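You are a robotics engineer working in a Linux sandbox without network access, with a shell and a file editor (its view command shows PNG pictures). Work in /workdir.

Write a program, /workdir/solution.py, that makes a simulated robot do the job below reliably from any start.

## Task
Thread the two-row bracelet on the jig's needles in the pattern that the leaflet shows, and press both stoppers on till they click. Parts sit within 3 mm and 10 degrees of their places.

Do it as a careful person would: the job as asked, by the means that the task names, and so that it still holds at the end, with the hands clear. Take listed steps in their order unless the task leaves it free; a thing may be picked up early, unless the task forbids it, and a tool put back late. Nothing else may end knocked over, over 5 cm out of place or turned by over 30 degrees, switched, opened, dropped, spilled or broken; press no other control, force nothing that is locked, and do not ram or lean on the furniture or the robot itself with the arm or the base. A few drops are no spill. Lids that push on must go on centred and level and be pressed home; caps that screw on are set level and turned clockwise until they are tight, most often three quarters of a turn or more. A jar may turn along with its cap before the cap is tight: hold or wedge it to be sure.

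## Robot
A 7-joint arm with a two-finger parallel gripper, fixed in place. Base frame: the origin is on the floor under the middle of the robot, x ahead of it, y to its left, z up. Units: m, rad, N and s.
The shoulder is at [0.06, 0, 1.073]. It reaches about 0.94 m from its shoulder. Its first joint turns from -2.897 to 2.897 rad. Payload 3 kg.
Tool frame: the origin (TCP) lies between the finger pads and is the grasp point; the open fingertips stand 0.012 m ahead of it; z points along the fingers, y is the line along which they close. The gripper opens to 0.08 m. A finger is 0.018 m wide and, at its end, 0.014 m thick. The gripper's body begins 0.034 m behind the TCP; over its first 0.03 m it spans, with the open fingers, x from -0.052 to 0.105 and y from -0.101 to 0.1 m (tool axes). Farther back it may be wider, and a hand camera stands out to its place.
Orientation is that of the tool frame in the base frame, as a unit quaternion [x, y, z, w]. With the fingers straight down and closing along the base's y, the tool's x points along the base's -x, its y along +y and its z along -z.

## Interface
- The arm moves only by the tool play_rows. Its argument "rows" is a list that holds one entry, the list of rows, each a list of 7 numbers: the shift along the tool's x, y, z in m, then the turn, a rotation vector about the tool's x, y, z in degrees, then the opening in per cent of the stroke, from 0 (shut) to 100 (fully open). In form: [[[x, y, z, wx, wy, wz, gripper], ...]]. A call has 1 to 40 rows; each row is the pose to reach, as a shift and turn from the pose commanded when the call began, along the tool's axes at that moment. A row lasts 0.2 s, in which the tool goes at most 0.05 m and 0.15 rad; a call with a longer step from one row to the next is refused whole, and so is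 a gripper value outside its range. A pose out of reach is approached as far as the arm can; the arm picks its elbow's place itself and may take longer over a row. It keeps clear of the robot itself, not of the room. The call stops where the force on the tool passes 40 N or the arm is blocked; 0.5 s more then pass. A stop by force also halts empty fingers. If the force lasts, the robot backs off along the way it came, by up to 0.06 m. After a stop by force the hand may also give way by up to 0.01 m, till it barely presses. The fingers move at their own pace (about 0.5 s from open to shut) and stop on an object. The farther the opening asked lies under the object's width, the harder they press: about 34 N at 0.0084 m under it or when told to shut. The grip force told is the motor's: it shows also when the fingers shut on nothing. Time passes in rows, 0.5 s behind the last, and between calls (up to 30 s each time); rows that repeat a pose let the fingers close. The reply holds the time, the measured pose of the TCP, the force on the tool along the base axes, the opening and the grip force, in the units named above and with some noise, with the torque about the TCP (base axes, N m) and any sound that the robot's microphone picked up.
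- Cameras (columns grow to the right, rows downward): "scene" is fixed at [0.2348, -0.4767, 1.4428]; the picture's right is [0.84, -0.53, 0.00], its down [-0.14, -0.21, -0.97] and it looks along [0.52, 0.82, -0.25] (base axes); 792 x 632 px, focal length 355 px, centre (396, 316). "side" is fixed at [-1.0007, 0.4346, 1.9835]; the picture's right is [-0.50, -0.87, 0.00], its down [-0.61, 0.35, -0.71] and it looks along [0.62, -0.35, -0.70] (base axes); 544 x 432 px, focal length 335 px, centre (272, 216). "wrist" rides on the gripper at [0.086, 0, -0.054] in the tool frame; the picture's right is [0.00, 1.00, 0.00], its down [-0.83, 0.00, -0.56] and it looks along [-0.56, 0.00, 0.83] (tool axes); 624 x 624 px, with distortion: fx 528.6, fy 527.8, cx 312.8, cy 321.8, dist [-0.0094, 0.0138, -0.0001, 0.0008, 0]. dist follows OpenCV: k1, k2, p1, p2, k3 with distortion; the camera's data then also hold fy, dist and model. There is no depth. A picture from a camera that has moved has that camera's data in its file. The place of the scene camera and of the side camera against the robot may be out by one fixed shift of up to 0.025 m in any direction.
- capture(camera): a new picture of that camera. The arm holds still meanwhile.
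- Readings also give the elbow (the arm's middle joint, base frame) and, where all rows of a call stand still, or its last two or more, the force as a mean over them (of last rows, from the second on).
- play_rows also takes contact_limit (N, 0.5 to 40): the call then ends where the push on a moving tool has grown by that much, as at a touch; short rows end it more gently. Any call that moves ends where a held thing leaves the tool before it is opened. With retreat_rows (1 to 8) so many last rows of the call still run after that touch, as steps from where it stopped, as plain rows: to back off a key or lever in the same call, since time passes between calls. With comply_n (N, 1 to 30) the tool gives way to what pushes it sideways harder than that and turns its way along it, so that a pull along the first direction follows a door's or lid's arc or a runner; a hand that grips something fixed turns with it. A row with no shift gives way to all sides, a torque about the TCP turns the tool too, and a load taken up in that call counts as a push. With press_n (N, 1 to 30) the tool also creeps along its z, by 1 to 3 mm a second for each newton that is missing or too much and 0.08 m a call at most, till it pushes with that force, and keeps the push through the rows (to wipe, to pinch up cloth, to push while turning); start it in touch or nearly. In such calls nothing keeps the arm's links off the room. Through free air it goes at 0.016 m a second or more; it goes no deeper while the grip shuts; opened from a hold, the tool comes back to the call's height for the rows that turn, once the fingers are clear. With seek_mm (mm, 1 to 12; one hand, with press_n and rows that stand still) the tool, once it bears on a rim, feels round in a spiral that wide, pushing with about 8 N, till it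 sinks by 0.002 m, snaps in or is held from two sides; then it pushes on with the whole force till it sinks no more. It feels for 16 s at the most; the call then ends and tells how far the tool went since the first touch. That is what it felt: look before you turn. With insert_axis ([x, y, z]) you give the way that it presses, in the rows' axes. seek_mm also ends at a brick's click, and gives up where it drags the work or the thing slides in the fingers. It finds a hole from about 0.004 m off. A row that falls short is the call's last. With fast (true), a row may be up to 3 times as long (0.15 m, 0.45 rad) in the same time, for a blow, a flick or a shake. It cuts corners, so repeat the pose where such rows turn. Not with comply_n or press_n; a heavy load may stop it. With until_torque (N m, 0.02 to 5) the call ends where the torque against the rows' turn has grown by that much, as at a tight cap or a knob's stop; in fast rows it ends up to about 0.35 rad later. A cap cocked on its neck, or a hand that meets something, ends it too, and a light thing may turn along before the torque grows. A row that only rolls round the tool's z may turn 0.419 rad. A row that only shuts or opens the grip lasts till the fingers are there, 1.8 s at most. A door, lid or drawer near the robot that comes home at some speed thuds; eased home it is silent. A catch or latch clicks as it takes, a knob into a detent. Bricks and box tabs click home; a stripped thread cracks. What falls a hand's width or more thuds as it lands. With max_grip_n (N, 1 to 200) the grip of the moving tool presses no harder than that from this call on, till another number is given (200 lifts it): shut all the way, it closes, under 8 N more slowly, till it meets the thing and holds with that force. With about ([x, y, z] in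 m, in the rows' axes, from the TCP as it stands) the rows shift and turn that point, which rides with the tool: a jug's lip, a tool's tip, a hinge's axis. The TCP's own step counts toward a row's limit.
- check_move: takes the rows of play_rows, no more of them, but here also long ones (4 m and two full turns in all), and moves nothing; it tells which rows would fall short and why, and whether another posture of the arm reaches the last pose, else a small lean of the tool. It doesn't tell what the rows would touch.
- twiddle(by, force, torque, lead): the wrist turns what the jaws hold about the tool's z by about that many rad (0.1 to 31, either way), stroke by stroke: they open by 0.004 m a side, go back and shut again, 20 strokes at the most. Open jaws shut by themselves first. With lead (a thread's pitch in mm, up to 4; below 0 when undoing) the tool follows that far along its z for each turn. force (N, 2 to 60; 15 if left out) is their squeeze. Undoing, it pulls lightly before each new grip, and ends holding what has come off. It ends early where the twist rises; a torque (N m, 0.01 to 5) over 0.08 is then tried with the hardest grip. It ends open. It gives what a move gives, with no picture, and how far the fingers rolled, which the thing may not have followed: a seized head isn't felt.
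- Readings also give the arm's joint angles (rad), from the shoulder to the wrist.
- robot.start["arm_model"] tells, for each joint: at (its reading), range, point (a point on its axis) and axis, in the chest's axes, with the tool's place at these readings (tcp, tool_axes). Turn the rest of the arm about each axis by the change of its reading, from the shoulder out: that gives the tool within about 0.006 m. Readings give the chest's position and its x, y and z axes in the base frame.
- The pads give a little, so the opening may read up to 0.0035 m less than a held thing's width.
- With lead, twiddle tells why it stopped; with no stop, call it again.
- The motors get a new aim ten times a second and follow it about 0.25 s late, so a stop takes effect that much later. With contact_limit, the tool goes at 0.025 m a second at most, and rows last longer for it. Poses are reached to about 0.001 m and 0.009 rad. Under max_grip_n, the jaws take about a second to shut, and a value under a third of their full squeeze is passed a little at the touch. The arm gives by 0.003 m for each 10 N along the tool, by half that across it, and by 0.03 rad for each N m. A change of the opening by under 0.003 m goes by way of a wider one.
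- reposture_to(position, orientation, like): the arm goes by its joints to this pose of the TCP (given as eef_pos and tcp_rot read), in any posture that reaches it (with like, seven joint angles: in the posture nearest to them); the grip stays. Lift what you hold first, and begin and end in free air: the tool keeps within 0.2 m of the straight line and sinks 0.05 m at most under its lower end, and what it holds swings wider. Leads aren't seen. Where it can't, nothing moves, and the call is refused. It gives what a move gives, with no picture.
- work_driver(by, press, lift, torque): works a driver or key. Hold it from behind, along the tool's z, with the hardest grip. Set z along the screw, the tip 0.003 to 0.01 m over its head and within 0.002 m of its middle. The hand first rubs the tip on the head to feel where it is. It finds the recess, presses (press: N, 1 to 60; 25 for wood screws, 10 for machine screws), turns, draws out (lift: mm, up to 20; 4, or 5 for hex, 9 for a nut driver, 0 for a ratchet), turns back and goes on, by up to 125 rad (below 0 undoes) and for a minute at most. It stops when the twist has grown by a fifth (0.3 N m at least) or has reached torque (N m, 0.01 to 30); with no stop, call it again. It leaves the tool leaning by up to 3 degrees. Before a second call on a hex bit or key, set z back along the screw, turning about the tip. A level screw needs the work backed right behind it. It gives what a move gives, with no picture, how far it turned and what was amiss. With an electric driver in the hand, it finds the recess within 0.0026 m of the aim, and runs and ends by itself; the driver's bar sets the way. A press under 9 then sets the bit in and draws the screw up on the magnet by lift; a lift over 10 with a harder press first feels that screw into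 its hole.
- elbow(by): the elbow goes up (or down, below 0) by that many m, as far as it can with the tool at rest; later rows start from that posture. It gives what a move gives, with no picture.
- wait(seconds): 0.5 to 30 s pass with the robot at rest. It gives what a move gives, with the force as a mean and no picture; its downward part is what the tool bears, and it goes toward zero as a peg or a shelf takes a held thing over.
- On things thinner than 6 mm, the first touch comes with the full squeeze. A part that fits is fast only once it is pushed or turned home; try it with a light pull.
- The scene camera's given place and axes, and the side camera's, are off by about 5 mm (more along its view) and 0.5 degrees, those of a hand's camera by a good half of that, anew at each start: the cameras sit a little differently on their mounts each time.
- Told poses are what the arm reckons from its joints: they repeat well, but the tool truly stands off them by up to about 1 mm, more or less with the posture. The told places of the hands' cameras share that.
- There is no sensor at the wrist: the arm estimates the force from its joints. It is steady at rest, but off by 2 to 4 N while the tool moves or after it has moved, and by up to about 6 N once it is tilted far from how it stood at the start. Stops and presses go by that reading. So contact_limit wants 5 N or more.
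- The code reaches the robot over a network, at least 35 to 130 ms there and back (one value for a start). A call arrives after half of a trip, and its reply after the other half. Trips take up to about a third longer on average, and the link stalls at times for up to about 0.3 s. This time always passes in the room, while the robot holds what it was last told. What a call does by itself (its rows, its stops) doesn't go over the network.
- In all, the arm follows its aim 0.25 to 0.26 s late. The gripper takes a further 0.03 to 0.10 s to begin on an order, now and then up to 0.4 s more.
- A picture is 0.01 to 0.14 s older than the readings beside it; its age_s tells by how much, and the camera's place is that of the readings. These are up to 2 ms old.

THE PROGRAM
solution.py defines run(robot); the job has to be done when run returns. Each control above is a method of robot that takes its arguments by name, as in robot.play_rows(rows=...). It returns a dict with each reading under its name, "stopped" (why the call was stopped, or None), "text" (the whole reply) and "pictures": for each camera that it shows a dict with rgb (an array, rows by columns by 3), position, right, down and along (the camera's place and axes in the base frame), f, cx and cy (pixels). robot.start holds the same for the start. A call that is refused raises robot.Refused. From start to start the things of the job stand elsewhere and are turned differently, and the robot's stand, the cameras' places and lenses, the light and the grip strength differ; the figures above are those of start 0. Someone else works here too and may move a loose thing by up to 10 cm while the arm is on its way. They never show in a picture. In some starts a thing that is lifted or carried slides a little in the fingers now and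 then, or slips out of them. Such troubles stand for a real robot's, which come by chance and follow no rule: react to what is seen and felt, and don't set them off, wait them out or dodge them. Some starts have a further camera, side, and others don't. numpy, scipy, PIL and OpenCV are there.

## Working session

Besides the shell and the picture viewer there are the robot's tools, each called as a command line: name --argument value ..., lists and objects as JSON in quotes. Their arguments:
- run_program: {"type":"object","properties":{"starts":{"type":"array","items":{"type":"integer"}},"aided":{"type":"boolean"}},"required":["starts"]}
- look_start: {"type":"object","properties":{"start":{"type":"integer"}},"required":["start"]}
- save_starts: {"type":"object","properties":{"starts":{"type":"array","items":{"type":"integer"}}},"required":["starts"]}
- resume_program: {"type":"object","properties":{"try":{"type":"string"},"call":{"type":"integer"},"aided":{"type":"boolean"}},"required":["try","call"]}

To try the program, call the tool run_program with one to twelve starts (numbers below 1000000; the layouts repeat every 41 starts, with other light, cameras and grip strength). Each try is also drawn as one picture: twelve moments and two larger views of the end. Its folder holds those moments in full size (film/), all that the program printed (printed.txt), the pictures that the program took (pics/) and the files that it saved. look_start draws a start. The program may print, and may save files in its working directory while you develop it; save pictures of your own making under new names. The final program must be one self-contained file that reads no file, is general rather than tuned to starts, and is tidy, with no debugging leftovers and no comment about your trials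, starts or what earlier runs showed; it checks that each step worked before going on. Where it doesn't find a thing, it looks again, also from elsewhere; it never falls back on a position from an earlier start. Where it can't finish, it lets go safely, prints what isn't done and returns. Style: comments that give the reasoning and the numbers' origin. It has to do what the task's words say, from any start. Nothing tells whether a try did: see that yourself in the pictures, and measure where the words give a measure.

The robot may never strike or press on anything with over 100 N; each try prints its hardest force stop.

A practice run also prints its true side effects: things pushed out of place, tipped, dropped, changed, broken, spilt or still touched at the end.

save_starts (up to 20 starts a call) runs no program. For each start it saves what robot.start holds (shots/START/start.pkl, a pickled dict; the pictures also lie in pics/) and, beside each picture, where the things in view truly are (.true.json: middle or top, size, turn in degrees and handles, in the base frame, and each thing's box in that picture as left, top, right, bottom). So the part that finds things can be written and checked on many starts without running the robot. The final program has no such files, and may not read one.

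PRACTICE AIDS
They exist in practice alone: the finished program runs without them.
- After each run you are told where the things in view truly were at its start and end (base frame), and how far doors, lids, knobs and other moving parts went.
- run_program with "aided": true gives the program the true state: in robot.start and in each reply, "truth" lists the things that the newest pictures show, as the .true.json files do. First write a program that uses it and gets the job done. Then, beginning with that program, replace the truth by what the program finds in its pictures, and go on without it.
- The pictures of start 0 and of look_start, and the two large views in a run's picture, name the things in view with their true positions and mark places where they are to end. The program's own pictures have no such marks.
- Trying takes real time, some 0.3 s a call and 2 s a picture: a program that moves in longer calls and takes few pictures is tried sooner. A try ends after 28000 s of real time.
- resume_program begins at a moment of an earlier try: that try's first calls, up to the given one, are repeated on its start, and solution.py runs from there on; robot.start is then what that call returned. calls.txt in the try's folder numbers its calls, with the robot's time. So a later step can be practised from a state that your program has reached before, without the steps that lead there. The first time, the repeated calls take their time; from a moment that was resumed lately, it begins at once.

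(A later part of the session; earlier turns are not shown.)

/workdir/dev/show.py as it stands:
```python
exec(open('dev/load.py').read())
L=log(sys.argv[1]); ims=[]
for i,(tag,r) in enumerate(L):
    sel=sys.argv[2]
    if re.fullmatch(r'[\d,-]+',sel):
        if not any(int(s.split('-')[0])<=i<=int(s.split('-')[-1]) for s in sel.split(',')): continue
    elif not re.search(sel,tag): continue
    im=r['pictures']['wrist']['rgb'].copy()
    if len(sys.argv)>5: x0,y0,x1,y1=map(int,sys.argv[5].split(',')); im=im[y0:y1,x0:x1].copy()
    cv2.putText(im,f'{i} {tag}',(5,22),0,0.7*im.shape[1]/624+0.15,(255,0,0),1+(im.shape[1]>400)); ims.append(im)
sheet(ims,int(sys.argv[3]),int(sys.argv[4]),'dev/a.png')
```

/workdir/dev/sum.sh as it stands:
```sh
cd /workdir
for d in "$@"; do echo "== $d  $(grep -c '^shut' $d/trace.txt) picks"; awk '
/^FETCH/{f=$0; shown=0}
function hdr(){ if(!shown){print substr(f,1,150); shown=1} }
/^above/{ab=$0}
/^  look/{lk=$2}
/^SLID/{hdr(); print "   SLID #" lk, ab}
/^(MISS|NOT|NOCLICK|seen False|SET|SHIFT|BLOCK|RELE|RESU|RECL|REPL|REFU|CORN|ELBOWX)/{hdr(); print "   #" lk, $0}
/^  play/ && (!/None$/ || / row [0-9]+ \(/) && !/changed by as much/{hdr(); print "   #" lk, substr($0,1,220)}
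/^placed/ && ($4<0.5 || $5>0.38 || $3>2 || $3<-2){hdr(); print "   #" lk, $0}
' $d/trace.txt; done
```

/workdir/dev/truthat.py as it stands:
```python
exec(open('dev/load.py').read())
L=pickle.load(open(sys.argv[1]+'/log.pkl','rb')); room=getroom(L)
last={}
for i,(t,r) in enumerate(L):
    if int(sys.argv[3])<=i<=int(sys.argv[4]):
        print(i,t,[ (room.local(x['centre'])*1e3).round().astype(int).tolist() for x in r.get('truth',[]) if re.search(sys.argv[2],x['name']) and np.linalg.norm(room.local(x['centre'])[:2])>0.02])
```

run_program --starts '[56,61,62,63,64,66,67,68,82,83,84,85]' --aided true

```text
start 56: the program ran to its end; ended at 695 s after 480 calls; force stops 0; side effects: none; picture: runs/032_start56/film.png
truly, at the start (base frame, m): end bar middle [0.362, -0.179, 0.745], turned 101.0 degrees; teal barrel bead middle [0.491, 0.011, 0.747], turned -176.0 degrees; cream barrel bead middle [0.529, 0.291, 0.751], turned 170.0 degrees; spacer bar middle [0.478, -0.248, 0.748], turned -14.0 degrees; cream barrel bead middle [0.538, 0.074, 0.751], turned 104.0 degrees; orange barrel bead middle [0.348, -0.101, 0.747], turned 84.0 degrees; spacer bar middle [0.549, -0.355, 0.748], turned 94.0 degrees; orange barrel bead middle [0.362, 0.188, 0.747], turned -125.0 degrees; teal barrel bead middle [0.342, 0.259, 0.747], turned 147.0 degrees; teal barrel bead middle [0.661, 0.187, 0.747], turned 119.0 degrees; orange barrel bead middle [0.361, 0.349, 0.747], turned -73.0 degrees; spacer bar middle [0.435, -0.07, 0.744], turned -98.0 degrees; orange barrel bead middle [0.334, -0.014, 0.747], turned -82.0 degrees; cream barrel bead middle [0.404, -0.038, 0.747], turned -35.0 degrees; spacer bar middle [0.653, -0.313, 0.744], turned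 -127.0 degrees; cream barrel bead middle [0.364, 0.288, 0.747], turned 38.0 degrees
truly, at the end (base frame, m): end bar middle [0.504, -0.071, 0.765], turned 90.0 degrees; teal barrel bead middle [0.503, -0.08, 0.883], turned -11.0 degrees; spacer bar middle [0.504, -0.071, 0.789], turned 90.0 degrees; cream barrel bead middle [0.504, -0.061, 0.883], turned 104.0 degrees; spacer bar middle [0.503, -0.071, 0.811], turned 89.0 degrees; orange barrel bead middle [0.503, -0.061, 0.823], turned -65.0 degrees; teal barrel bead middle [0.504, -0.06, 0.777], turned 148.0 degrees; spacer bar middle [0.502, -0.071, 0.872], turned -90.0 degrees; orange barrel bead middle [0.503, -0.06, 0.861], turned -36.0 degrees; cream barrel bead middle [0.503, -0.061, 0.8], turned -70.0 degrees; spacer bar middle [0.502, -0.07, 0.849], turned -91.0 degrees; teal barrel bead middle [0.503, -0.06, 0.838], turned -146.0 degrees; end bar middle [0.502, -0.071, 0.896], turned -90.0 degrees; bead stopper middle [0.503, -0.081, 0.909], turned 55.0 degrees; bead stopper middle [0.503, -0.061, 0.909], turned -55.0 degrees; leaflet middle [0.787, -0.071, 0.873], turned -90.0 degrees
The bracelet is threaded as the leaflet shows, and both stoppers have clicked.

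start 61: the program ran to its end; ended at 692 s after 503 calls; force stops 0; side effects: none; picture: runs/032_start61/film.png
truly, at the start (base frame, m): end bar middle [0.484, -0.093, 0.749], turned -114.0 degrees; teal barrel bead middle [0.281, 0.363, 0.747], turned -123.0 degrees; cream barrel bead middle [0.313, 0.285, 0.747], turned -24.0 degrees; spacer bar middle [0.389, -0.226, 0.744], turned -144.0 degrees; cream barrel bead middle [0.408, 0.518, 0.751], turned 156.0 degrees; orange barrel bead middle [0.294, 0.502, 0.747], turned -116.0 degrees; spacer bar middle [0.285, -0.03, 0.744], turned -72.0 degrees; orange barrel bead middle [0.576, 0.588, 0.747], turned 36.0 degrees; teal barrel bead middle [0.551, 0.629, 0.747], turned -143.0 degrees; teal barrel bead middle [0.336, 0.656, 0.747], turned 147.0 degrees; orange barrel bead middle [0.419, 0.653, 0.747], turned -101.0 degrees; spacer bar middle [0.365, -0.1, 0.748], turned -26.0 degrees; orange barrel bead middle [0.586, 0.523, 0.747], turned -59.0 degrees; cream barrel bead middle [0.345, 0.533, 0.751], turned -20.0 degrees; spacer bar middle [0.594, -0.036, 0.744], turned 158.0 degrees; cream barrel bead middle [0.281, 0.587, 0.747], turned -158.0 degrees
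truly, at the end (base frame, m): end bar middle [0.432, 0.212, 0.896], turned 90.0 degrees; teal barrel bead middle [0.432, 0.202, 0.823], turned -121.0 degrees; cream barrel bead middle [0.432, 0.203, 0.861], turned -34.0 degrees; spacer bar middle [0.432, 0.212, 0.789], turned -90.0 degrees; orange barrel bead middle [0.433, 0.222, 0.861], turned 80.0 degrees; teal barrel bead middle [0.432, 0.202, 0.883], turned -99.0 degrees; teal barrel bead middle [0.432, 0.223, 0.777], turned 174.0 degrees; orange barrel bead middle [0.433, 0.202, 0.8], turned -106.0 degrees; spacer bar middle [0.432, 0.212, 0.811], turned -90.0 degrees; orange barrel bead middle [0.432, 0.223, 0.823], turned -34.0 degrees; cream barrel bead middle [0.433, 0.222, 0.883], turned 60.0 degrees; spacer bar middle [0.432, 0.213, 0.849], turned 90.0 degrees; cream barrel bead middle [0.432, 0.222, 0.8], turned -158.0 degrees; teal barrel bead middle [0.432, 0.222, 0.838], turned -114.0 degrees; end bar middle [0.432, 0.213, 0.765], turned -89.0 degrees; bead stopper middle [0.432, 0.222, 0.909], turned -106.0 degrees
The bracelet is threaded as the leaflet shows, and both stoppers have clicked.

start 62: the program ran to its end; ended at 681 s after 487 calls; force stops 0; side effects: none; picture: runs/032_start62/film.png
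truly, at the start (base frame, m): end bar middle [0.517, -0.14, 0.749], turned -68.0 degrees; teal barrel bead middle [0.52, 0.546, 0.747], turned 21.0 degrees; cream barrel bead middle [0.358, 0.476, 0.747], turned 23.0 degrees; spacer bar middle [0.586, -0.203, 0.744], turned 95.0 degrees; cream barrel bead middle [0.343, 0.203, 0.747], turned -105.0 degrees; orange barrel bead middle [0.369, 0.131, 0.747], turned -176.0 degrees; spacer bar middle [0.515, -0.208, 0.748], turned -79.0 degrees; orange barrel bead middle [0.6, 0.565, 0.747], turned 8.0 degrees; teal barrel bead middle [0.342, 0.382, 0.747], turned -99.0 degrees; teal barrel bead middle [0.632, 0.371, 0.747], turned -115.0 degrees; orange barrel bead middle [0.613, 0.312, 0.747], turned 145.0 degrees; spacer bar middle [0.357, -0.103, 0.744], turned -41.0 degrees; orange barrel bead middle [0.43, 0.114, 0.747], turned 99.0 degrees; cream barrel bead middle [0.342, 0.305, 0.747], turned -77.0 degrees; spacer bar middle [0.367, 0.069, 0.744], turned -55.0 degrees; cream barrel bead middle [0.463, 0.253, 0.747], turned 7.0 degrees
truly, at the end (base frame, m): end bar middle [0.503, 0.141, 0.765], turned -91.0 degrees; teal barrel bead middle [0.503, 0.132, 0.823], turned 21.0 degrees; spacer bar middle [0.503, 0.142, 0.872], turned 90.0 degrees; cream barrel bead middle [0.503, 0.152, 0.8], turned -109.0 degrees; spacer bar middle [0.504, 0.142, 0.789], turned -90.0 degrees; orange barrel bead middle [0.504, 0.131, 0.838], turned 53.0 degrees; teal barrel bead middle [0.504, 0.132, 0.884], turned 4.0 degrees; spacer bar middle [0.504, 0.141, 0.849], turned -90.0 degrees; orange barrel bead middle [0.503, 0.152, 0.861], turned 174.0 degrees; spacer bar middle [0.503, 0.141, 0.812], turned -90.0 degrees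; cream barrel bead middle [0.504, 0.151, 0.884], turned 12.0 degrees; teal barrel bead middle [0.504, 0.152, 0.838], turned 93.0 degrees; end bar middle [0.503, 0.141, 0.896], turned -90.0 degrees; bead stopper middle [0.503, 0.152, 0.909], turned 168.0 degrees; bead stopper middle [0.503, 0.132, 0.909], turned -86.0 degrees; leaflet middle [0.787, 0.142, 0.873], turned -90.0 degrees
The bracelet is threaded as the leaflet shows, and both stoppers have clicked.

start 63: the program ran to its end; ended at 724 s after 507 calls; force stops 0; side effects: none; picture: runs/032_start63/film.png
truly, at the start (base frame, m): end bar middle [0.469, 0.103, 0.745], turned -117.0 degrees; spacer bar middle [0.588, -0.039, 0.744], turned 25.0 degrees; cream barrel bead middle [0.52, 0.35, 0.751], turned -150.0 degrees; orange barrel bead middle [0.579, 0.38, 0.751], turned 84.0 degrees; spacer bar middle [0.475, -0.109, 0.744], turned 45.0 degrees; orange barrel bead middle [0.499, 0.078, 0.747], turned 41.0 degrees; teal barrel bead middle [0.536, 0.463, 0.747], turned 105.0 degrees; teal barrel bead middle [0.471, 0.027, 0.747], turned -96.0 degrees; orange barrel bead middle [0.525, 0.128, 0.747], turned -110.0 degrees; spacer bar middle [0.511, -0.024, 0.744], turned 18.0 degrees; orange barrel bead middle [0.727, 0.46, 0.747], turned -141.0 degrees; cream barrel bead middle [0.46, 0.264, 0.747], turned -28.0 degrees; spacer bar middle [0.633, -0.409, 0.744], turned 57.0 degrees; cream barrel bead middle [0.557, 0.067, 0.747], turned 59.0 degrees; teal barrel bead middle [0.755, 0.371, 0.747], turned 4.0 degrees; end bar middle [0.614, -0.236, 0.749], turned -53.0 degrees
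truly, at the end (base frame, m): end bar middle [0.61, 0.036, 0.896], turned -90.0 degrees; teal barrel bead middle [0.609, 0.025, 0.883], turned -121.0 degrees; cream barrel bead middle [0.609, 0.026, 0.861], turned 139.0 degrees; spacer bar middle [0.609, 0.035, 0.872], turned 92.0 degrees; cream barrel bead middle [0.609, 0.045, 0.8], turned -61.0 degrees; orange barrel bead middle [0.61, 0.025, 0.8], turned 81.0 degrees; spacer bar middle [0.609, 0.035, 0.811], turned 90.0 degrees; orange barrel bead middle [0.609, 0.026, 0.838], turned 13.0 degrees; teal barrel bead middle [0.61, 0.046, 0.777], turned 107.0 degrees; teal barrel bead middle [0.61, 0.026, 0.823], turned -96.0 degrees; orange barrel bead middle [0.609, 0.046, 0.823], turned -110.0 degrees; spacer bar middle [0.608, 0.036, 0.789], turned 90.0 degrees; orange barrel bead middle [0.609, 0.045, 0.861], turned -94.0 degrees; cream barrel bead middle [0.61, 0.026, 0.777], turned -27.0 degrees; spacer bar middle [0.609, 0.035, 0.849], turned 90.0 degrees; cream barrel bead middle [0.61, 0.046, 0.883], turned 155.0 degrees
The bracelet is threaded as the leaflet shows, and both stoppers have clicked.

start 64: the program ran to its end; ended at 726 s after 507 calls; force stops 0; side effects: none; picture: runs/032_start64/film.png
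truly, at the start (base frame, m): end bar middle [0.634, -0.102, 0.745], turned -10.0 degrees; teal barrel bead middle [0.391, 0.197, 0.747], turned -17.0 degrees; cream barrel bead middle [0.447, 0.465, 0.751], turned -117.0 degrees; spacer bar middle [0.4, 0.105, 0.744], turned -177.0 degrees; cream barrel bead middle [0.37, 0.575, 0.747], turned -53.0 degrees; orange barrel bead middle [0.496, 0.498, 0.751], turned -146.0 degrees; spacer bar middle [0.514, -0.068, 0.748], turned 29.0 degrees; orange barrel bead middle [0.371, 0.441, 0.747], turned 169.0 degrees; teal barrel bead middle [0.416, 0.16, 0.747], turned 110.0 degrees; teal barrel bead middle [0.44, 0.518, 0.751], turned -142.0 degrees; orange barrel bead middle [0.471, 0.588, 0.747], turned 95.0 degrees; spacer bar middle [0.367, -0.028, 0.744], turned 28.0 degrees; orange barrel bead middle [0.509, 0.457, 0.751], turned 111.0 degrees; cream barrel bead middle [0.583, 0.571, 0.747], turned -148.0 degrees; spacer bar middle [0.483, 0.046, 0.744], turned 143.0 degrees; cream barrel bead middle [0.521, 0.555, 0.747], turned 35.0 degrees
truly, at the end (base frame, m): end bar middle [0.503, 0.141, 0.765], turned 92.0 degrees; cream barrel bead middle [0.503, 0.131, 0.777], turned -116.0 degrees; cream barrel bead middle [0.503, 0.151, 0.8], turned -53.0 degrees; orange barrel bead middle [0.503, 0.151, 0.861], turned 89.0 degrees; teal barrel bead middle [0.503, 0.131, 0.823], turned -143.0 degrees; orange barrel bead middle [0.503, 0.131, 0.838], turned 96.0 degrees; orange barrel bead middle [0.503, 0.152, 0.823], turned 112.0 degrees; cream barrel bead middle [0.504, 0.131, 0.861], turned -105.0 degrees; cream barrel bead middle [0.503, 0.152, 0.884], turned 79.0 degrees; end bar middle [0.503, 0.142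, 0.896], turned -90.0 degrees; bead stopper middle [0.503, 0.151, 0.909], turned -113.0 degrees; bead stopper middle [0.503, 0.131, 0.909], turned -90.0 degrees; leaflet middle [0.787, 0.141, 0.873], turned -90.0 degrees; pink barrel bead middle [0.483, 0.353, 0.751], turned -90.0 degrees; blue barrel bead middle [0.535, 0.401, 0.751], turned -90.0 degrees; barrel bead tray middle [0.483, 0.401, 0.745], turned -90.0 degrees
The bracelet is threaded as the leaflet shows, and both stoppers have clicked.

start 66: the program ran to its end; ended at 693 s after 471 calls; force stops 0; side effects: none; picture: runs/032_start66/film.png
truly, at the start (base frame, m): end bar middle [0.58, -0.032, 0.745], turned 128.0 degrees; teal barrel bead middle [0.741, 0.326, 0.747], turned -102.0 degrees; cream barrel bead middle [0.55, 0.272, 0.751], turned 26.0 degrees; spacer bar middle [0.502, 0.063, 0.744], turned 138.0 degrees; cream barrel bead middle [0.803, 0.413, 0.747], turned 100.0 degrees; orange barrel bead middle [0.539, 0.151, 0.747], turned -30.0 degrees; spacer bar middle [0.488, -0.232, 0.744], turned 128.0 degrees; orange barrel bead middle [0.493, 0.174, 0.747], turned -45.0 degrees; teal barrel bead middle [0.773, 0.285, 0.747], turned -88.0 degrees; teal barrel bead middle [0.483, 0.503, 0.747], turned -128.0 degrees; orange barrel bead middle [0.504, 0.425, 0.747], turned -14.0 degrees; spacer bar middle [0.632, -0.355, 0.744], turned 32.0 degrees; orange barrel bead middle [0.62, 0.231, 0.751], turned 65.0 degrees; cream barrel bead middle [0.61, 0.146, 0.747], turned -70.0 degrees; spacer bar middle [0.545, 0.036, 0.744], turned 75.0 degrees; cream barrel bead middle [0.497, 0.117, 0.747], turned 90.0 degrees
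truly, at the end (base frame, m): end bar middle [0.645, 0.07, 0.765], turned 90.0 degrees; teal barrel bead middle [0.644, 0.082, 0.838], turned -33.0 degrees; cream barrel bead middle [0.644, 0.081, 0.8], turned 113.0 degrees; spacer bar middle [0.644, 0.07, 0.811], turned 89.0 degrees; cream barrel bead middle [0.644, 0.081, 0.883], turned 0.0 degrees; orange barrel bead middle [0.645, 0.061, 0.838], turned -34.0 degrees; spacer bar middle [0.645, 0.07, 0.789], turned 89.0 degrees; orange barrel bead middle [0.645, 0.081, 0.823], turned -14.0 degrees; teal barrel bead middle [0.645, 0.06, 0.883], turned -13.0 degrees; teal barrel bead middle [0.645, 0.061, 0.823], turned -127.0 degrees; orange barrel bead middle [0.645, 0.081, 0.861], turned 46.0 degrees; spacer bar middle [0.645, 0.071, 0.849], turned 90.0 degrees; orange barrel bead middle [0.645, 0.061, 0.8], turned 66.0 degrees; cream barrel bead middle [0.644, 0.061, 0.861], turned -61.0 degrees; spacer bar middle [0.644, 0.07, 0.872], turned 89.0 degrees; cream barrel bead middle [0.644, 0.061, 0.777], turned 90.0 degrees
The bracelet is threaded as the leaflet shows, and both stoppers have clicked.

start 67: the program ran to its end; ended at 659 s after 486 calls; force stops 0; side effects: none; picture: runs/032_start67/film.png
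truly, at the start (base frame, m): end bar middle [0.496, -0.009, 0.745], turned -82.0 degrees; teal barrel bead middle [0.463, 0.266, 0.747], turned -141.0 degrees; cream barrel bead middle [0.54, 0.484, 0.747], turned 39.0 degrees; spacer bar middle [0.441, 0.111, 0.744], turned -43.0 degrees; cream barrel bead middle [0.772, 0.261, 0.747], turned 39.0 degrees; orange barrel bead middle [0.745, 0.444, 0.747], turned -128.0 degrees; spacer bar middle [0.46, -0.155, 0.744], turned 46.0 degrees; orange barrel bead middle [0.462, 0.042, 0.747], turned 45.0 degrees; teal barrel bead middle [0.526, 0.127, 0.747], turned 107.0 degrees; teal barrel bead middle [0.615, 0.471, 0.747], turned -65.0 degrees; orange barrel bead middle [0.572, 0.449, 0.747], turned -11.0 degrees; spacer bar middle [0.637, -0.272, 0.748], turned -172.0 degrees; orange barrel bead middle [0.467, 0.446, 0.747], turned -76.0 degrees; cream barrel bead middle [0.555, 0.216, 0.751], turned -178.0 degrees; spacer bar middle [0.731, -0.183, 0.744], turned -151.0 degrees; cream barrel bead middle [0.499, 0.079, 0.747], turned 110.0 degrees
truly, at the end (base frame, m): end bar middle [0.609, 0.035, 0.765], turned -93.0 degrees; teal barrel bead middle [0.61, 0.025, 0.823], turned -141.0 degrees; cream barrel bead middle [0.61, 0.045, 0.8], turned 39.0 degrees; spacer bar middle [0.61, 0.036, 0.811], turned -90.0 degrees; cream barrel bead middle [0.61, 0.046, 0.883], turned 150.0 degrees; orange barrel bead middle [0.609, 0.046, 0.861], turned -83.0 degrees; spacer bar middle [0.609, 0.035, 0.789], turned 90.0 degrees; orange barrel bead middle [0.61, 0.045, 0.823], turned 46.0 degrees; teal barrel bead middle [0.609, 0.045, 0.777], turned 111.0 degrees; teal barrel bead middle [0.609, 0.045, 0.838],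 turned -68.0 degrees; orange barrel bead middle [0.61, 0.026, 0.8], turned -13.0 degrees; spacer bar middle [0.609, 0.036, 0.872], turned -90.0 degrees; orange barrel bead middle [0.609, 0.025, 0.838], turned -76.0 degrees; cream barrel bead middle [0.61, 0.025, 0.777], turned -178.0 degrees; spacer bar middle [0.609, 0.035, 0.849], turned -90.0 degrees; cream barrel bead middle [0.61, 0.025, 0.861], turned 79.0 degrees
The bracelet is threaded as the leaflet shows, and both stoppers have clicked.

start 68: the program ran to its end; ended at 755 s after 539 calls; force stops 0; side effects: none; picture: runs/032_start68/film.png
truly, at the start (base frame, m): end bar middle [0.362, -0.173, 0.745], turned 51.0 degrees; teal barrel bead middle [0.881, -0.018, 0.747], turned 159.0 degrees; cream barrel bead middle [0.64, 0.152, 0.747], turned 141.0 degrees; spacer bar middle [0.262, -0.384, 0.748], turned -67.0 degrees; cream barrel bead middle [0.575, 0.082, 0.747], turned 59.0 degrees; orange barrel bead middle [0.503, 0.022, 0.747], turned 15.0 degrees; spacer bar middle [0.427, -0.191, 0.744], turned -48.0 degrees; orange barrel bead middle [0.778, 0.135, 0.747], turned -30.0 degrees; teal barrel bead middle [0.765, -0.133, 0.747], turned 51.0 degrees; teal barrel bead middle [0.405, -0.117, 0.747], turned -18.0 degrees; orange barrel bead middle [0.538, -0.123, 0.747], turned -116.0 degrees; spacer bar middle [0.218, -0.305, 0.744], turned -111.0 degrees; orange barrel bead middle [0.706, 0.204, 0.747], turned 21.0 degrees; cream barrel bead middle [0.483, -0.11, 0.747], turned -87.0 degrees; spacer bar middle [0.475, -0.056, 0.744], turned 157.0 degrees; cream barrel bead middle [0.822, -0.076, 0.747], turned 119.0 degrees
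truly, at the end (base frame, m): end bar middle [0.506, -0.206, 0.765], turned 45.0 degrees; teal barrel bead middle [0.499, -0.213, 0.883], turned -154.0 degrees; cream barrel bead middle [0.499, -0.212, 0.777], turned 142.0 degrees; spacer bar middle [0.506, -0.207, 0.849], turned -135.0 degrees; cream barrel bead middle [0.514, -0.199, 0.883], turned 60.0 degrees; orange barrel bead middle [0.513, -0.199, 0.823], turned 16.0 degrees; spacer bar middle [0.506, -0.206, 0.872], turned 45.0 degrees; orange barrel bead middle [0.499, -0.213, 0.8], turned -30.0 degrees; teal barrel bead middle [0.499, -0.213, 0.823], turned 136.0 degrees; teal barrel bead middle [0.513, -0.198, 0.777], turned -18.0 degrees; orange barrel bead middle [0.513, -0.198, 0.861], turned -107.0 degrees; spacer bar middle [0.506, -0.206, 0.789], turned -136.0 degrees; orange barrel bead middle [0.499, -0.213, 0.838], turned 21.0 degrees; cream barrel bead middle [0.499, -0.213, 0.861], turned 3.0 degrees; spacer bar middle [0.506, -0.206, 0.811], turned -136.0 degrees; cream barrel bead middle [0.513, -0.198, 0.8], turned 129.0 degrees
The bracelet is threaded as the leaflet shows, and both stoppers have clicked.

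start 82: the program ran to its end; ended at 743 s after 519 calls; force stops 0; side effects: none; picture: runs/032_start82/film.png
truly, at the start (base frame, m): end bar middle [0.589, 0.428, 0.749], turned 36.0 degrees; teal barrel bead middle [0.111, 0.634, 0.747], turned -12.0 degrees; cream barrel bead middle [0.192, 0.573, 0.747], turned -25.0 degrees; spacer bar middle [0.436, 0.403, 0.744], turned -2.0 degrees; cream barrel bead middle [0.35, 0.439, 0.747], turned 113.0 degrees; orange barrel bead middle [0.3, 0.473, 0.747], turned 50.0 degrees; spacer bar middle [0.692, 0.423, 0.744], turned 126.0 degrees; orange barrel bead middle [0.121, 0.72, 0.751], turned 61.0 degrees; teal barrel bead middle [0.237, 0.485, 0.747], turned 159.0 degrees; teal barrel bead middle [0.261, 0.775, 0.751], turned 16.0 degrees; orange barrel bead middle [0.255, 0.442, 0.747], turned -72.0 degrees; spacer bar middle [0.609, 0.358, 0.748], turned 60.0 degrees; orange barrel bead middle [0.124, 0.586, 0.747], turned 59.0 degrees; cream barrel bead middle [0.293, 0.839, 0.747], turned -49.0 degrees; spacer bar middle [0.549, 0.149, 0.744], turned -131.0 degrees; cream barrel bead middle [0.359, 0.785, 0.747], turned 26.0 degrees
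truly, at the end (base frame, m): end bar middle [0.406, 0.505, 0.896], turned -45.0 degrees; teal barrel bead middle [0.413, 0.499, 0.823], turned -12.0 degrees; cream barrel bead middle [0.398, 0.513, 0.8], turned -105.0 degrees; spacer bar middle [0.405, 0.506, 0.872], turned -45.0 degrees; cream barrel bead middle [0.412, 0.499, 0.777], turned -170.0 degrees; orange barrel bead middle [0.413, 0.499, 0.838], turned 25.0 degrees; spacer bar middle [0.406, 0.506, 0.849], turned 137.0 degrees; orange barrel bead middle [0.399, 0.513, 0.861], turned 2.0 degrees; teal barrel bead middle [0.399, 0.512, 0.777], turned 162.0 degrees; teal barrel bead middle [0.412, 0.499, 0.883], turned -72.0 degrees; orange barrel bead middle [0.413, 0.499, 0.8], turned -73.0 degrees; spacer bar middle [0.406, 0.505, 0.789], turned 135.0 degrees; orange barrel bead middle [0.398, 0.513, 0.823], turned 61.0 degrees; cream barrel bead middle [0.399, 0.513, 0.883], turned 12.0 degrees; spacer bar middle [0.406, 0.506, 0.811], turned -47.0 degrees; cream barrel bead middle [0.412, 0.499, 0.861], turned -78.0 degrees
The bracelet is threaded as the leaflet shows, and both stoppers have clicked.

start 83: the program ran to its end; ended at 666 s after 481 calls; force stops 0; side effects: none; picture: runs/032_start83/film.png
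truly, at the start (base frame, m): end bar middle [0.625, -0.138, 0.749], turned 135.0 degrees; teal barrel bead middle [0.676, 0.417, 0.747], turned 156.0 degrees; cream barrel bead middle [0.487, -0.018, 0.747], turned -112.0 degrees; spacer bar middle [0.566, -0.232, 0.748], turned 93.0 degrees; cream barrel bead middle [0.583, 0.516, 0.747], turned -50.0 degrees; orange barrel bead middle [0.446, 0.1, 0.747], turned -177.0 degrees; spacer bar middle [0.405, 0.028, 0.744], turned -70.0 degrees; orange barrel bead middle [0.677, 0.51, 0.747], turned -104.0 degrees; teal barrel bead middle [0.585, 0.376, 0.751], turned -175.0 degrees; teal barrel bead middle [0.504, 0.095, 0.747], turned -45.0 degrees; orange barrel bead middle [0.445, 0.268, 0.747], turned -114.0 degrees; spacer bar middle [0.438, -0.1, 0.744], turned 115.0 degrees; orange barrel bead middle [0.432, 0.144, 0.747], turned -173.0 degrees; cream barrel bead middle [0.447, 0.207, 0.747], turned 70.0 degrees; spacer bar middle [0.441, -0.191, 0.744], turned 83.0 degrees; cream barrel bead middle [0.41, 0.341, 0.747], turned -166.0 degrees
truly, at the end (base frame, m): end bar middle [0.573, 0.071, 0.765], turned 90.0 degrees; teal barrel bead middle [0.574, 0.081, 0.838], turned -145.0 degrees; cream barrel bead middle [0.574, 0.081, 0.8], turned -112.0 degrees; spacer bar middle [0.573, 0.07, 0.789], turned 90.0 degrees; cream barrel bead middle [0.573, 0.061, 0.861], turned -36.0 degrees; orange barrel bead middle [0.573, 0.081, 0.823], turned 158.0 degrees; spacer bar middle [0.575, 0.071, 0.849], turned -90.0 degrees; orange barrel bead middle [0.573, 0.081, 0.861], turned -53.0 degrees; teal barrel bead middle [0.573, 0.081, 0.777], turned -170.0 degrees; teal barrel bead middle [0.574, 0.061, 0.883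], turned 45.0 degrees; orange barrel bead middle [0.575, 0.061, 0.838], turned -17.0 degrees; spacer bar middle [0.573, 0.071, 0.872], turned 90.0 degrees; orange barrel bead middle [0.574, 0.061, 0.8], turned -172.0 degrees; cream barrel bead middle [0.573, 0.081, 0.883], turned 156.0 degrees; spacer bar middle [0.573, 0.07, 0.811], turned 90.0 degrees; cream barrel bead middle [0.573, 0.061, 0.777], turned -166.0 degrees
The bracelet is threaded as the leaflet shows, and both stoppers have clicked.

start 84: the program ran to its end; ended at 680 s after 492 calls; force stops 0; side effects: none; picture: runs/032_start84/film.png
truly, at the start (base frame, m): end bar middle [0.519, 0.338, 0.749], turned 5.0 degrees; teal barrel bead middle [0.257, 0.453, 0.747], turned -123.0 degrees; cream barrel bead middle [0.108, 0.473, 0.747], turned 88.0 degrees; spacer bar middle [0.301, 0.375, 0.744], turned 50.0 degrees; cream barrel bead middle [0.301, 0.643, 0.747], turned -51.0 degrees; orange barrel bead middle [-0.039, 0.641, 0.747], turned 176.0 degrees; spacer bar middle [0.312, 0.284, 0.744], turned -169.0 degrees; orange barrel bead middle [0.223, 0.541, 0.751], turned -96.0 degrees; teal barrel bead middle [0.023, 0.724, 0.747], turned -42.0 degrees; teal barrel bead middle [0.134, 0.834, 0.747], turned -147.0 degrees; orange barrel bead middle [0.023, 0.568, 0.747], turned 128.0 degrees; spacer bar middle [0.582, 0.311, 0.748], turned 117.0 degrees; orange barrel bead middle [0.217, 0.411, 0.747], turned -44.0 degrees; cream barrel bead middle [0.32, 0.581, 0.747], turned -87.0 degrees; spacer bar middle [0.662, 0.379, 0.744], turned 128.0 degrees; cream barrel bead middle [0.167, 0.716, 0.751], turned 55.0 degrees
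truly, at the end (base frame, m): end bar middle [0.356, 0.456, 0.765], turned -46.0 degrees; teal barrel bead middle [0.362, 0.449, 0.823], turned -132.0 degrees; cream barrel bead middle [0.363, 0.449, 0.777], turned 88.0 degrees; spacer bar middle [0.356, 0.456, 0.811], turned 135.0 degrees; cream barrel bead middle [0.348, 0.463, 0.8], turned 24.0 degrees; orange barrel bead middle [0.349, 0.463, 0.823], turned 175.0 degrees; spacer bar middle [0.356, 0.456, 0.789], turned 135.0 degrees; orange barrel bead middle [0.363, 0.449, 0.8], turned -96.0 degrees; teal barrel bead middle [0.349, 0.463, 0.777], turned -41.0 degrees; teal barrel bead middle [0.363, 0.449, 0.883], turned -102.0 degrees; orange barrel bead middle [0.363, 0.448, 0.838], turned 129.0 degrees; spacer bar middle [0.356, 0.456, 0.872], turned 135.0 degrees; orange barrel bead middle [0.348, 0.464, 0.861], turned -49.0 degrees; cream barrel bead middle [0.349, 0.463, 0.883], turned -87.0 degrees; spacer bar middle [0.356, 0.455, 0.849], turned 137.0 degrees; cream barrel bead middle [0.363, 0.449, 0.861], turned -35.0 degrees
The bracelet is threaded as the leaflet shows, and both stoppers have clicked.

start 85: the program ran to its end; ended at 684 s after 493 calls; force stops 0; side effects: none; picture: runs/032_start85/film.png
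truly, at the start (base frame, m): end bar middle [0.465, -0.296, 0.745], turned -81.0 degrees; teal barrel bead middle [0.632, 0.473, 0.747], turned 165.0 degrees; cream barrel bead middle [0.629, 0.118, 0.747], turned 7.0 degrees; spacer bar middle [0.614, -0.055, 0.744], turned -36.0 degrees; cream barrel bead middle [0.526, 0.088, 0.747], turned -92.0 degrees; orange barrel bead middle [0.614, 0.211, 0.751], turned -17.0 degrees; spacer bar middle [0.553, 0.015, 0.744], turned 63.0 degrees; orange barrel bead middle [0.665, 0.238, 0.751], turned -59.0 degrees; teal barrel bead middle [0.69, 0.479, 0.747], turned -5.0 degrees; teal barrel bead middle [0.522, 0.335, 0.751], turned 129.0 degrees; orange barrel bead middle [0.466, 0.42, 0.747], turned 10.0 degrees; spacer bar middle [0.464, 0.006, 0.744], turned 48.0 degrees; orange barrel bead middle [0.486, 0.126, 0.747], turned 65.0 degrees; cream barrel bead middle [0.455, 0.356, 0.747], turned 9.0 degrees; spacer bar middle [0.659, -0.246, 0.748], turned 149.0 degrees; cream barrel bead middle [0.463, 0.07, 0.747], turned -9.0 degrees
truly, at the end (base frame, m): end bar middle [0.61, 0.036, 0.765], turned -90.0 degrees; teal barrel bead middle [0.61, 0.026, 0.823], turned -174.0 degrees; cream barrel bead middle [0.61, 0.045, 0.884], turned -14.0 degrees; spacer bar middle [0.61, 0.035, 0.811], turned -90.0 degrees; cream barrel bead middle [0.609, 0.026, 0.861], turned 3.0 degrees; orange barrel bead middle [0.609, 0.046, 0.823], turned -18.0 degrees; spacer bar middle [0.609, 0.036, 0.872], turned 90.0 degrees; orange barrel bead middle [0.609, 0.045, 0.861], turned 31.0 degrees; teal barrel bead middle [0.61, 0.026, 0.883], turned 40.0 degrees; teal barrel bead middle [0.609, 0.046, 0.838], turned 52.0 degrees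; orange barrel bead middle [0.609, 0.025, 0.838], turned -34.0 degrees; spacer bar middle [0.61, 0.035, 0.789], turned 90.0 degrees; orange barrel bead middle [0.609, 0.025, 0.8], turned 65.0 degrees; cream barrel bead middle [0.609, 0.026, 0.777], turned 9.0 degrees; spacer bar middle [0.609, 0.036, 0.849], turned 94.0 degrees; cream barrel bead middle [0.61, 0.046, 0.8], turned -15.0 degrees
The bracelet is threaded as the leaflet shows, and both stoppers have clicked.
```

```bash
cd /workdir; sh dev/sum.sh runs/032_* | cut -c1-170; grep ^jig runs/032_*/trace.txt | awk '{print $(NF-9),$(NF-8),$(NF-7),$(NF-6),$(NF-5),$(NF-4),$(NF-3),$(NF-2),$(NF-1),$NF}' | cut -c1-4,18- | tr '\n' ' '; cat dev/endcheck.py
```

```text
== runs/032_start56  20 picks
== runs/032_start61  20 picks
FETCH end [-79.29  24.85   5.  ] yaw=-125 pitch=0 skew=0 w=14 aside=0.0 lift=0 slack=6.0 gap=13.3 body=19 reach=40 cost=1.1
   #18 BLOCK gone [ 0.    0.5  -0.01] 0.05
FETCH end [-78.8   23.58   5.  ] yaw=-125 pitch=0 skew=0 w=14 aside=0.0 lift=0 slack=6.0 gap=12.9 body=18 reach=40 cost=1.3
   #19 seen False [-78.8   23.58   5.  ] 0.85 0.95 True
FETCH stopper [-66.62 -31.7    7.  ] yaw=-75 pitch=-8 skew=0 w=14 aside=0.0 lift=0 slack=6.0 gap=10.7 body=15 reach=30 cost=2.6
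   #118 MISS 0.0 -0.4
   #119 MISS 0.0 -0.2
== runs/032_start62  20 picks
FETCH orange [109.87 170.65   7.43] yaw=-60 pitch=0 skew=0 w=17 aside=0.0 lift=0 slack=6.0 gap=14.9 body=25 reach=116 cost=0.3
   SLID #55 above [-0.  -0.   2.3] 0.0
FETCH teal [128.9  228.81   7.43] yaw=-75 pitch=0 skew=0 w=17 aside=0.0 lift=0 slack=6.0 gap=38.9 body=25 reach=97 cost=0.4
   #63 BLOCK gone [-0.   -0.23 -1.12] 0.08
FETCH teal [129.31 228.94   7.43] yaw=-75 pitch=0 skew=0 w=17 aside=0.0 lift=0 slack=6.0 gap=39.2 body=25 reach=97 cost=0.4
   #99 seen False [129.31 228.94   7.43] 0.89 0.94 True
== runs/032_start63  20 picks
FETCH cream [-147.92  228.18    7.43] yaw=-0 pitch=0 skew=0 w=17 aside=0.0 lift=0 slack=6.0 gap=6.9 body=28 reach=148 cost=0.0
   #30 MISS 0.0 1.6
FETCH cream [ 33.97 103.15   7.43] yaw=10 pitch=16 skew=0 w=17 aside=0.0 lift=0 slack=6.0 gap=9.4 body=20 reach=130 cost=1.8
   #87 SHIFT spacer [-21.25 -74.43   4.  ] [-25.98 -15.     0.  ]
FETCH cream [-52.6   31.48   7.43] yaw=-95 pitch=-16 skew=0 w=17 aside=-3.0 lift=0 slack=6.0 gap=3.7 body=8 reach=92 cost=6.2
   #99 SHIFT teal [-15.52  69.86   7.43] [ 0. 30.  0.]
FETCH stopper [-101.47 -195.71   11.  ] yaw=-90 pitch=0 skew=0 w=14 aside=6.0 lift=0 slack=6.0 gap=4.0 body=42 reach=135 cost=2.1
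   #120 MISS 0.0 4.1
== runs/032_start64  20 picks
FETCH cream [ 16.8  412.9    7.43] yaw=0 pitch=0 skew=0 w=17 aside=0.0 lift=0 slack=6.0 gap=10.3 body=29 reach=74 cost=0.0
   #38 BLOCK gone [-0.    0.84 -1.7 ] 0.2
FETCH orange [  5.56 315.1   11.43] yaw=0 pitch=0 skew=0 w=17 aside=0.0 lift=0 slack=6.0 gap=28.0 body=41 reach=153 cost=0.0
   #58 placed orange -0.2 0.81 0.4
FETCH orange [-132.97  299.63    7.43] yaw=80 pitch=0 skew=0 w=17 aside=0.0 lift=0 slack=6.0 gap=4.8 body=37 reach=90 cost=0.4
   #83 placed orange -0.5 0.82 0.42
FETCH teal [-63.67  67.54   7.43] yaw=-130 pitch=0 skew=0 w=17 aside=0.0 lift=0 slack=6.0 gap=14.8 body=22 reach=46 cost=0.8
   #103 SHIFT end [  99.04 -444.05    5.  ] [-90.   0.   0.]
== runs/032_start66  20 picks
FETCH end [ -63.54 -102.94    5.  ] yaw=18 pitch=0 skew=-20 w=14 aside=0.0 lift=0 slack=6.0 gap=3.8 body=21 reach=94 cost=2.3
   SLID #20 above [0.   0.   1.68] 0.1
FETCH cream [-94.3  200.67  11.43] yaw=-90 pitch=0 skew=0 w=17 aside=1.5 lift=0 slack=6.0 gap=4.7 body=31 reach=86 cost=0.6
   SLID #40 above [-0.01  0.    2.4 ] 0.0
== runs/032_start67  20 picks
FETCH cream [163.99 226.12   7.43] yaw=-110 pitch=-8 skew=0 w=17 aside=0.0 lift=0 slack=6.0 gap=1000.0 body=21 reach=55 cost=1.4
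   #96 SHIFT teal [ 64.92 378.58  11.43] [-25.98 -15.     0.  ]
== runs/032_start68  20 picks
FETCH cream [-154.19  252.88    7.43] yaw=-0 pitch=0 skew=0 w=17 aside=0.0 lift=0 slack=6.0 gap=11.7 body=27 reach=151 cost=0.0
   #40 BLOCK gone [ 0.   -0.2  -0.44] 0.04
FETCH cream [-154.61  253.06    7.43] yaw=-0 pitch=0 skew=0 w=17 aside=0.0 lift=0 slack=6.0 gap=12.1 body=27 reach=151 cost=0.0
   #96 seen False [-154.61  253.06    7.43] 0.72 0.96 True
   #96 RESURVEY cream
   #103 RESURVEY cream
== runs/032_start82  20 picks
FETCH spacer [-51.66 -93.36   4.  ] yaw=-47 pitch=0 skew=0 w=39 aside=0.0 lift=0 slack=6.0 gap=22.0 body=29 reach=156 cost=1.8
   #92 SHIFT cream [157.79 314.39   7.43] [-27.5  -47.63   0.  ]
   #94 SHIFT cream [157.84 313.86   7.43] [-27.5  -47.63   0.  ]
   #96 SHIFT cream [157.1  314.34   7.43] [-27.5  -47.63   0.  ]
FETCH teal [ 89.01 292.34  11.42] yaw=90 pitch=16 skew=0 w=17 aside=3.0 lift=0 slack=6.0 gap=3.9 body=23 reach=38 cost=2.7
   #108 SHIFT end [  74.34 -184.06    9.  ] [-25.98 -15.     0.  ]
== runs/032_start83  20 picks
FETCH teal [ 11.74 305.55  11.43] yaw=0 pitch=0 skew=0 w=17 aside=0.0 lift=0 slack=6.0 gap=24.6 body=36 reach=148 cost=0.0
   #26 placed teal -0.6 0.84 0.39
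FETCH orange [-127.42   29.42    7.43] yaw=25 pitch=0 skew=0 w=17 aside=0.0 lift=0 slack=6.0 gap=17.1 body=26 reach=101 cost=0.1
   #56 placed orange -0.2 0.81 0.45
FETCH orange [103.3  439.03   7.43] yaw=-45 pitch=-16 skew=0 w=17 aside=0.0 lift=0 slack=6.0 gap=42.2 body=14 reach=44 cost=3.1
   #81 placed orange -0.6 0.8 0.42
== runs/032_start84  20 picks
FETCH cream [ 50.36 317.21  11.42] yaw=85 pitch=0 skew=0 w=17 aside=0.0 lift=0 slack=6.0 gap=4.7 body=31 reach=67 cost=0.4
   #87 SHIFT spacer [  58.61 -262.15    8.  ] [-30.  -0.   0.]
== runs/032_start85  20 picks
FETCH spacer [  50.05 -281.23    8.  ] yaw=59 pitch=0 skew=0 w=12 aside=9.0 lift=0 slack=6.0 gap=3.5 body=39 reach=33 cost=1.4
   #48 BLOCK gone [-0.   -0.45 -0.63] 0.07
FETCH spacer [  50.94 -281.68    8.  ] yaw=69 pitch=0 skew=10 w=12 aside=9.0 lift=0 slack=6.0 gap=5.8 body=39 reach=23 cost=1.8
   #74 seen False [  50.94 -281.68    8.  ] 0.9 0.95 True
FETCH cream [-82.75  52.09   7.43] yaw=-95 pitch=0 skew=0 w=17 aside=0.0 lift=0 slack=6.0 gap=15.3 body=24 reach=99 cost=0.5
   #89 SHIFT spacer [-56.42 -19.95   4.  ] [-47.63 -27.5    0.  ]
0.3436 [5, 5, 5, 5, 5, 5, 5, 5, 5] 0.4535 [5, 5, 5, 5, 5, 5, 5, 5, 5] 0.356 [5, 5, 5, 5, 5, 5, 5, 5, 5] 0.435 [5, 5, 5, 5, 5, 5, 5, 5, 5] 0.228 [5, 5, 4, 5, 5, 5, 5, 5, 5] 0.3037 [5, 5, 5, 5, 5, 5, 5, 5, 5] 0.3026 [5, 5, 5, 5, 5, 5, 5, 5, 5] 0.3254 [5, 5, 5, 5, 5, 5, 5, 5, 5] 0.31 [5, 5, 5, 5, 5, 5, 5, 5, 5] 0.4243 [5, 5, 5, 5, 5, 5, 5, 5, 5] 0.315 [5, 5, 5, 5, 5, 5, 5, 5, 5] 0.357 [5, 5, 5, 5, 5, 5, 5, 5, 5] exec(open('dev/load.py').read())
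want=[('end',0,25),('teal',10,37),('cream',-10,37),('spacer',0,49),('cream',10,60),('orange',-10,60),('spacer',0,71),('orange',10,83),('teal',-10,83),('teal',10,98),('orange',-10,98),('spacer',0,109),('orange',10,121),('cream',-10,121),('spacer',0,132),('cream',10,143),('teal',-10,143),('end',0,156),('stopper',10,169),('stopper',-10,169)]
for run in sys.argv[1:]:
    L=pickle.load(open(run+'/log.pkl','rb')); room=getroom(L); T=L[-1][1]['truth']
    bad=[w for w in want if not any(w[0] in x['name'].split() and np.abs(np.r_[room.local(x['centre'])[:2],x['centre'][2]-0.74]*1e3-[0,w[1],w[2]]).max()<2.2 for x in T)]
    print(run,'OK' if not bad else bad,[(x['centre'][2],x['tilt']) for x in T if 'stopper' in x['name']])
```

```bash
cd /workdir; sed -n '/look 96 /,/look 111 /p' runs/032_start68/trace.txt | grep -v '^  play\|^toppled' | cut -c1-110 | awk '!/ sur /' ; python dev/truthat.py runs/032_start68 cream 96 110 | awk 'NR%2' | cut -c1-120; sed -n '/look 92 /,/look 100 /p' runs/032_start82/trace.txt | cut -c1-190 | head -20;  sed -n '/look 98 /,/look 100 /p' runs/032_start82/trace.txt | grep -v '  play' | cut -c1-190; python dev/show.py runs/032_start68 96-103 4 380
```

```text
  look 96 cream_look [0.48, 0.305, -0.305, 2.323, 0.173, 0.536, -0.749]
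lost cream [-154.61  253.06    7.43]
seen False [-154.61  253.06    7.43] 0.72 0.96 True
RESURVEY cream
ELBOW [0.469, 0.155, -0.949, 1.88, 0.101, 1.522, -0.087]
REPOSTURE [-0.377, 0.099, -0.058, 1.874, 0.003, 1.52, -0.003]
RESURVEY cream
new cream [-169.1   350.64    7.43] 0.83 0.95
FETCH cream [-169.1   350.64    7.43] yaw=-0 pitch=0 skew=0 w=17 aside=0.0 lift=0 slack=6.0 gap=21.8 body=38 r
  look 111 cream_look [0.14, 0.461, 0.138, 2.051, -0.103, 0.639, -0.445]
96 cream_look [[-169, 351, 6]]
98 sur [[-169, 351, 6]]
100 sur [[-169, 351, 6]]
102 sur [[-169, 351, 6]]
104 sur [[-169, 351, 6]]
106 sur [[-169, 351, 6]]
108 sur [[-169, 351, 6]]
110 sur [[-169, 351, 6]]
  look 92 spacer_front [1.63, 0.164, -0.642, 2.257, 0.087, 0.503, 0.147]
placed spacer 0.0 0.81 0.08
drag plan cream [255.  36.   0.   0.] 2.2 3.8 [-27.5  -47.63   0.  ]
SHIFT cream [157.79 314.39   7.43] [-27.5  -47.63   0.  ]
  play 25 [313.1 759.3 959.5] [ 0.2 -0.1 -2.6] [0.6, 0.8, -1.1] 0.0 509.6   None
  play 3 [313.1 759.3 959.5] [ 0.2 -0.  -2.5] [0.6, 0.9, -1.4] 0.0 510.7   None
  play 10 [292.4 839.3 840.3] [ 1.8 -0.3 -1.6] [-1.5, 1.9, -1.1] 0.0 513.4   None
  play 3 [292.4 839.3 840.3] [ 2.1 -0.4 -1.8] [-1.2, 2.2, -0.2] 0.0 514.6   None
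  look 93 cream_drag [1.19, 1.168, 0.161, 1.056, -0.29, 0.302, -2.993]
seen True [157.79 314.39   7.43] 0.9 0.95 True
  play 2 [292.4 839.3 790.3] [ 0.6 -0.1  0.7] [1.0, 1.7, -0.7] 0.0 517.2   None
  play 9 [292.4 839.3 766.3] [ 3.2  0.2 -2. ] [-0.4, 0.2, 4.5] 0.0 519.6   None
  play 2 [292.4 839.3 836.3] [ 0.1  0.7 -0. ] [0.7, 1.3, -0.4] 0.0 520.7   None
  look 94 cream_drag [1.182, 1.182, 0.173, 1.047, -0.333, 0.297, -2.967]
seen True [157.84 313.86   7.43] 0.93 0.94 True
drag plan cream [255.  36.   0.   0.] 2.2 3.8 [-27.5  -47.63   0.  ]
SHIFT cream [157.84 313.86   7.43] [-27.5  -47.63   0.  ]
  play 7 [292.8 839.  840.3] [0.5 0.1 0.5] [-0.7, 2.1, -1.6] 0.0 528.6   None
  look 95 cream_drag [1.18, 1.175, 0.175, 1.047, -0.319, 0.311, -2.979]
seen True [157.84 313.86   7.43] 0.93 0.94 True
  look 98 cream_drag [1.098, 1.002, 0.18, 1.386, -0.407, 0.147, -2.92]
seen True [130.16 267.39   7.43] 0.93 0.93 True
FETCH cream [130.16 267.39   7.43] yaw=-60 pitch=-16 skew=0 w=17 aside=1.5 lift=0 slack=6.0 gap=5.2 body=18 reach=20 cost=2.5
  look 99 cream_look [1.445, 1.049, -0.286, 1.105, 0.358, 0.749, -0.208]
seen True [129.72 267.36   7.43] 0.77 0.93 True
plan yaw=-60 pitch=-16 skew=0 w=17 aside=1.5 lift=0 slack=6.0 gap=5.2 body=18 reach=20 cost=2.5
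  look 100 cream_down [1.429, 1.26, -0.278, 0.979, 0.405, 0.663, -0.218]
```

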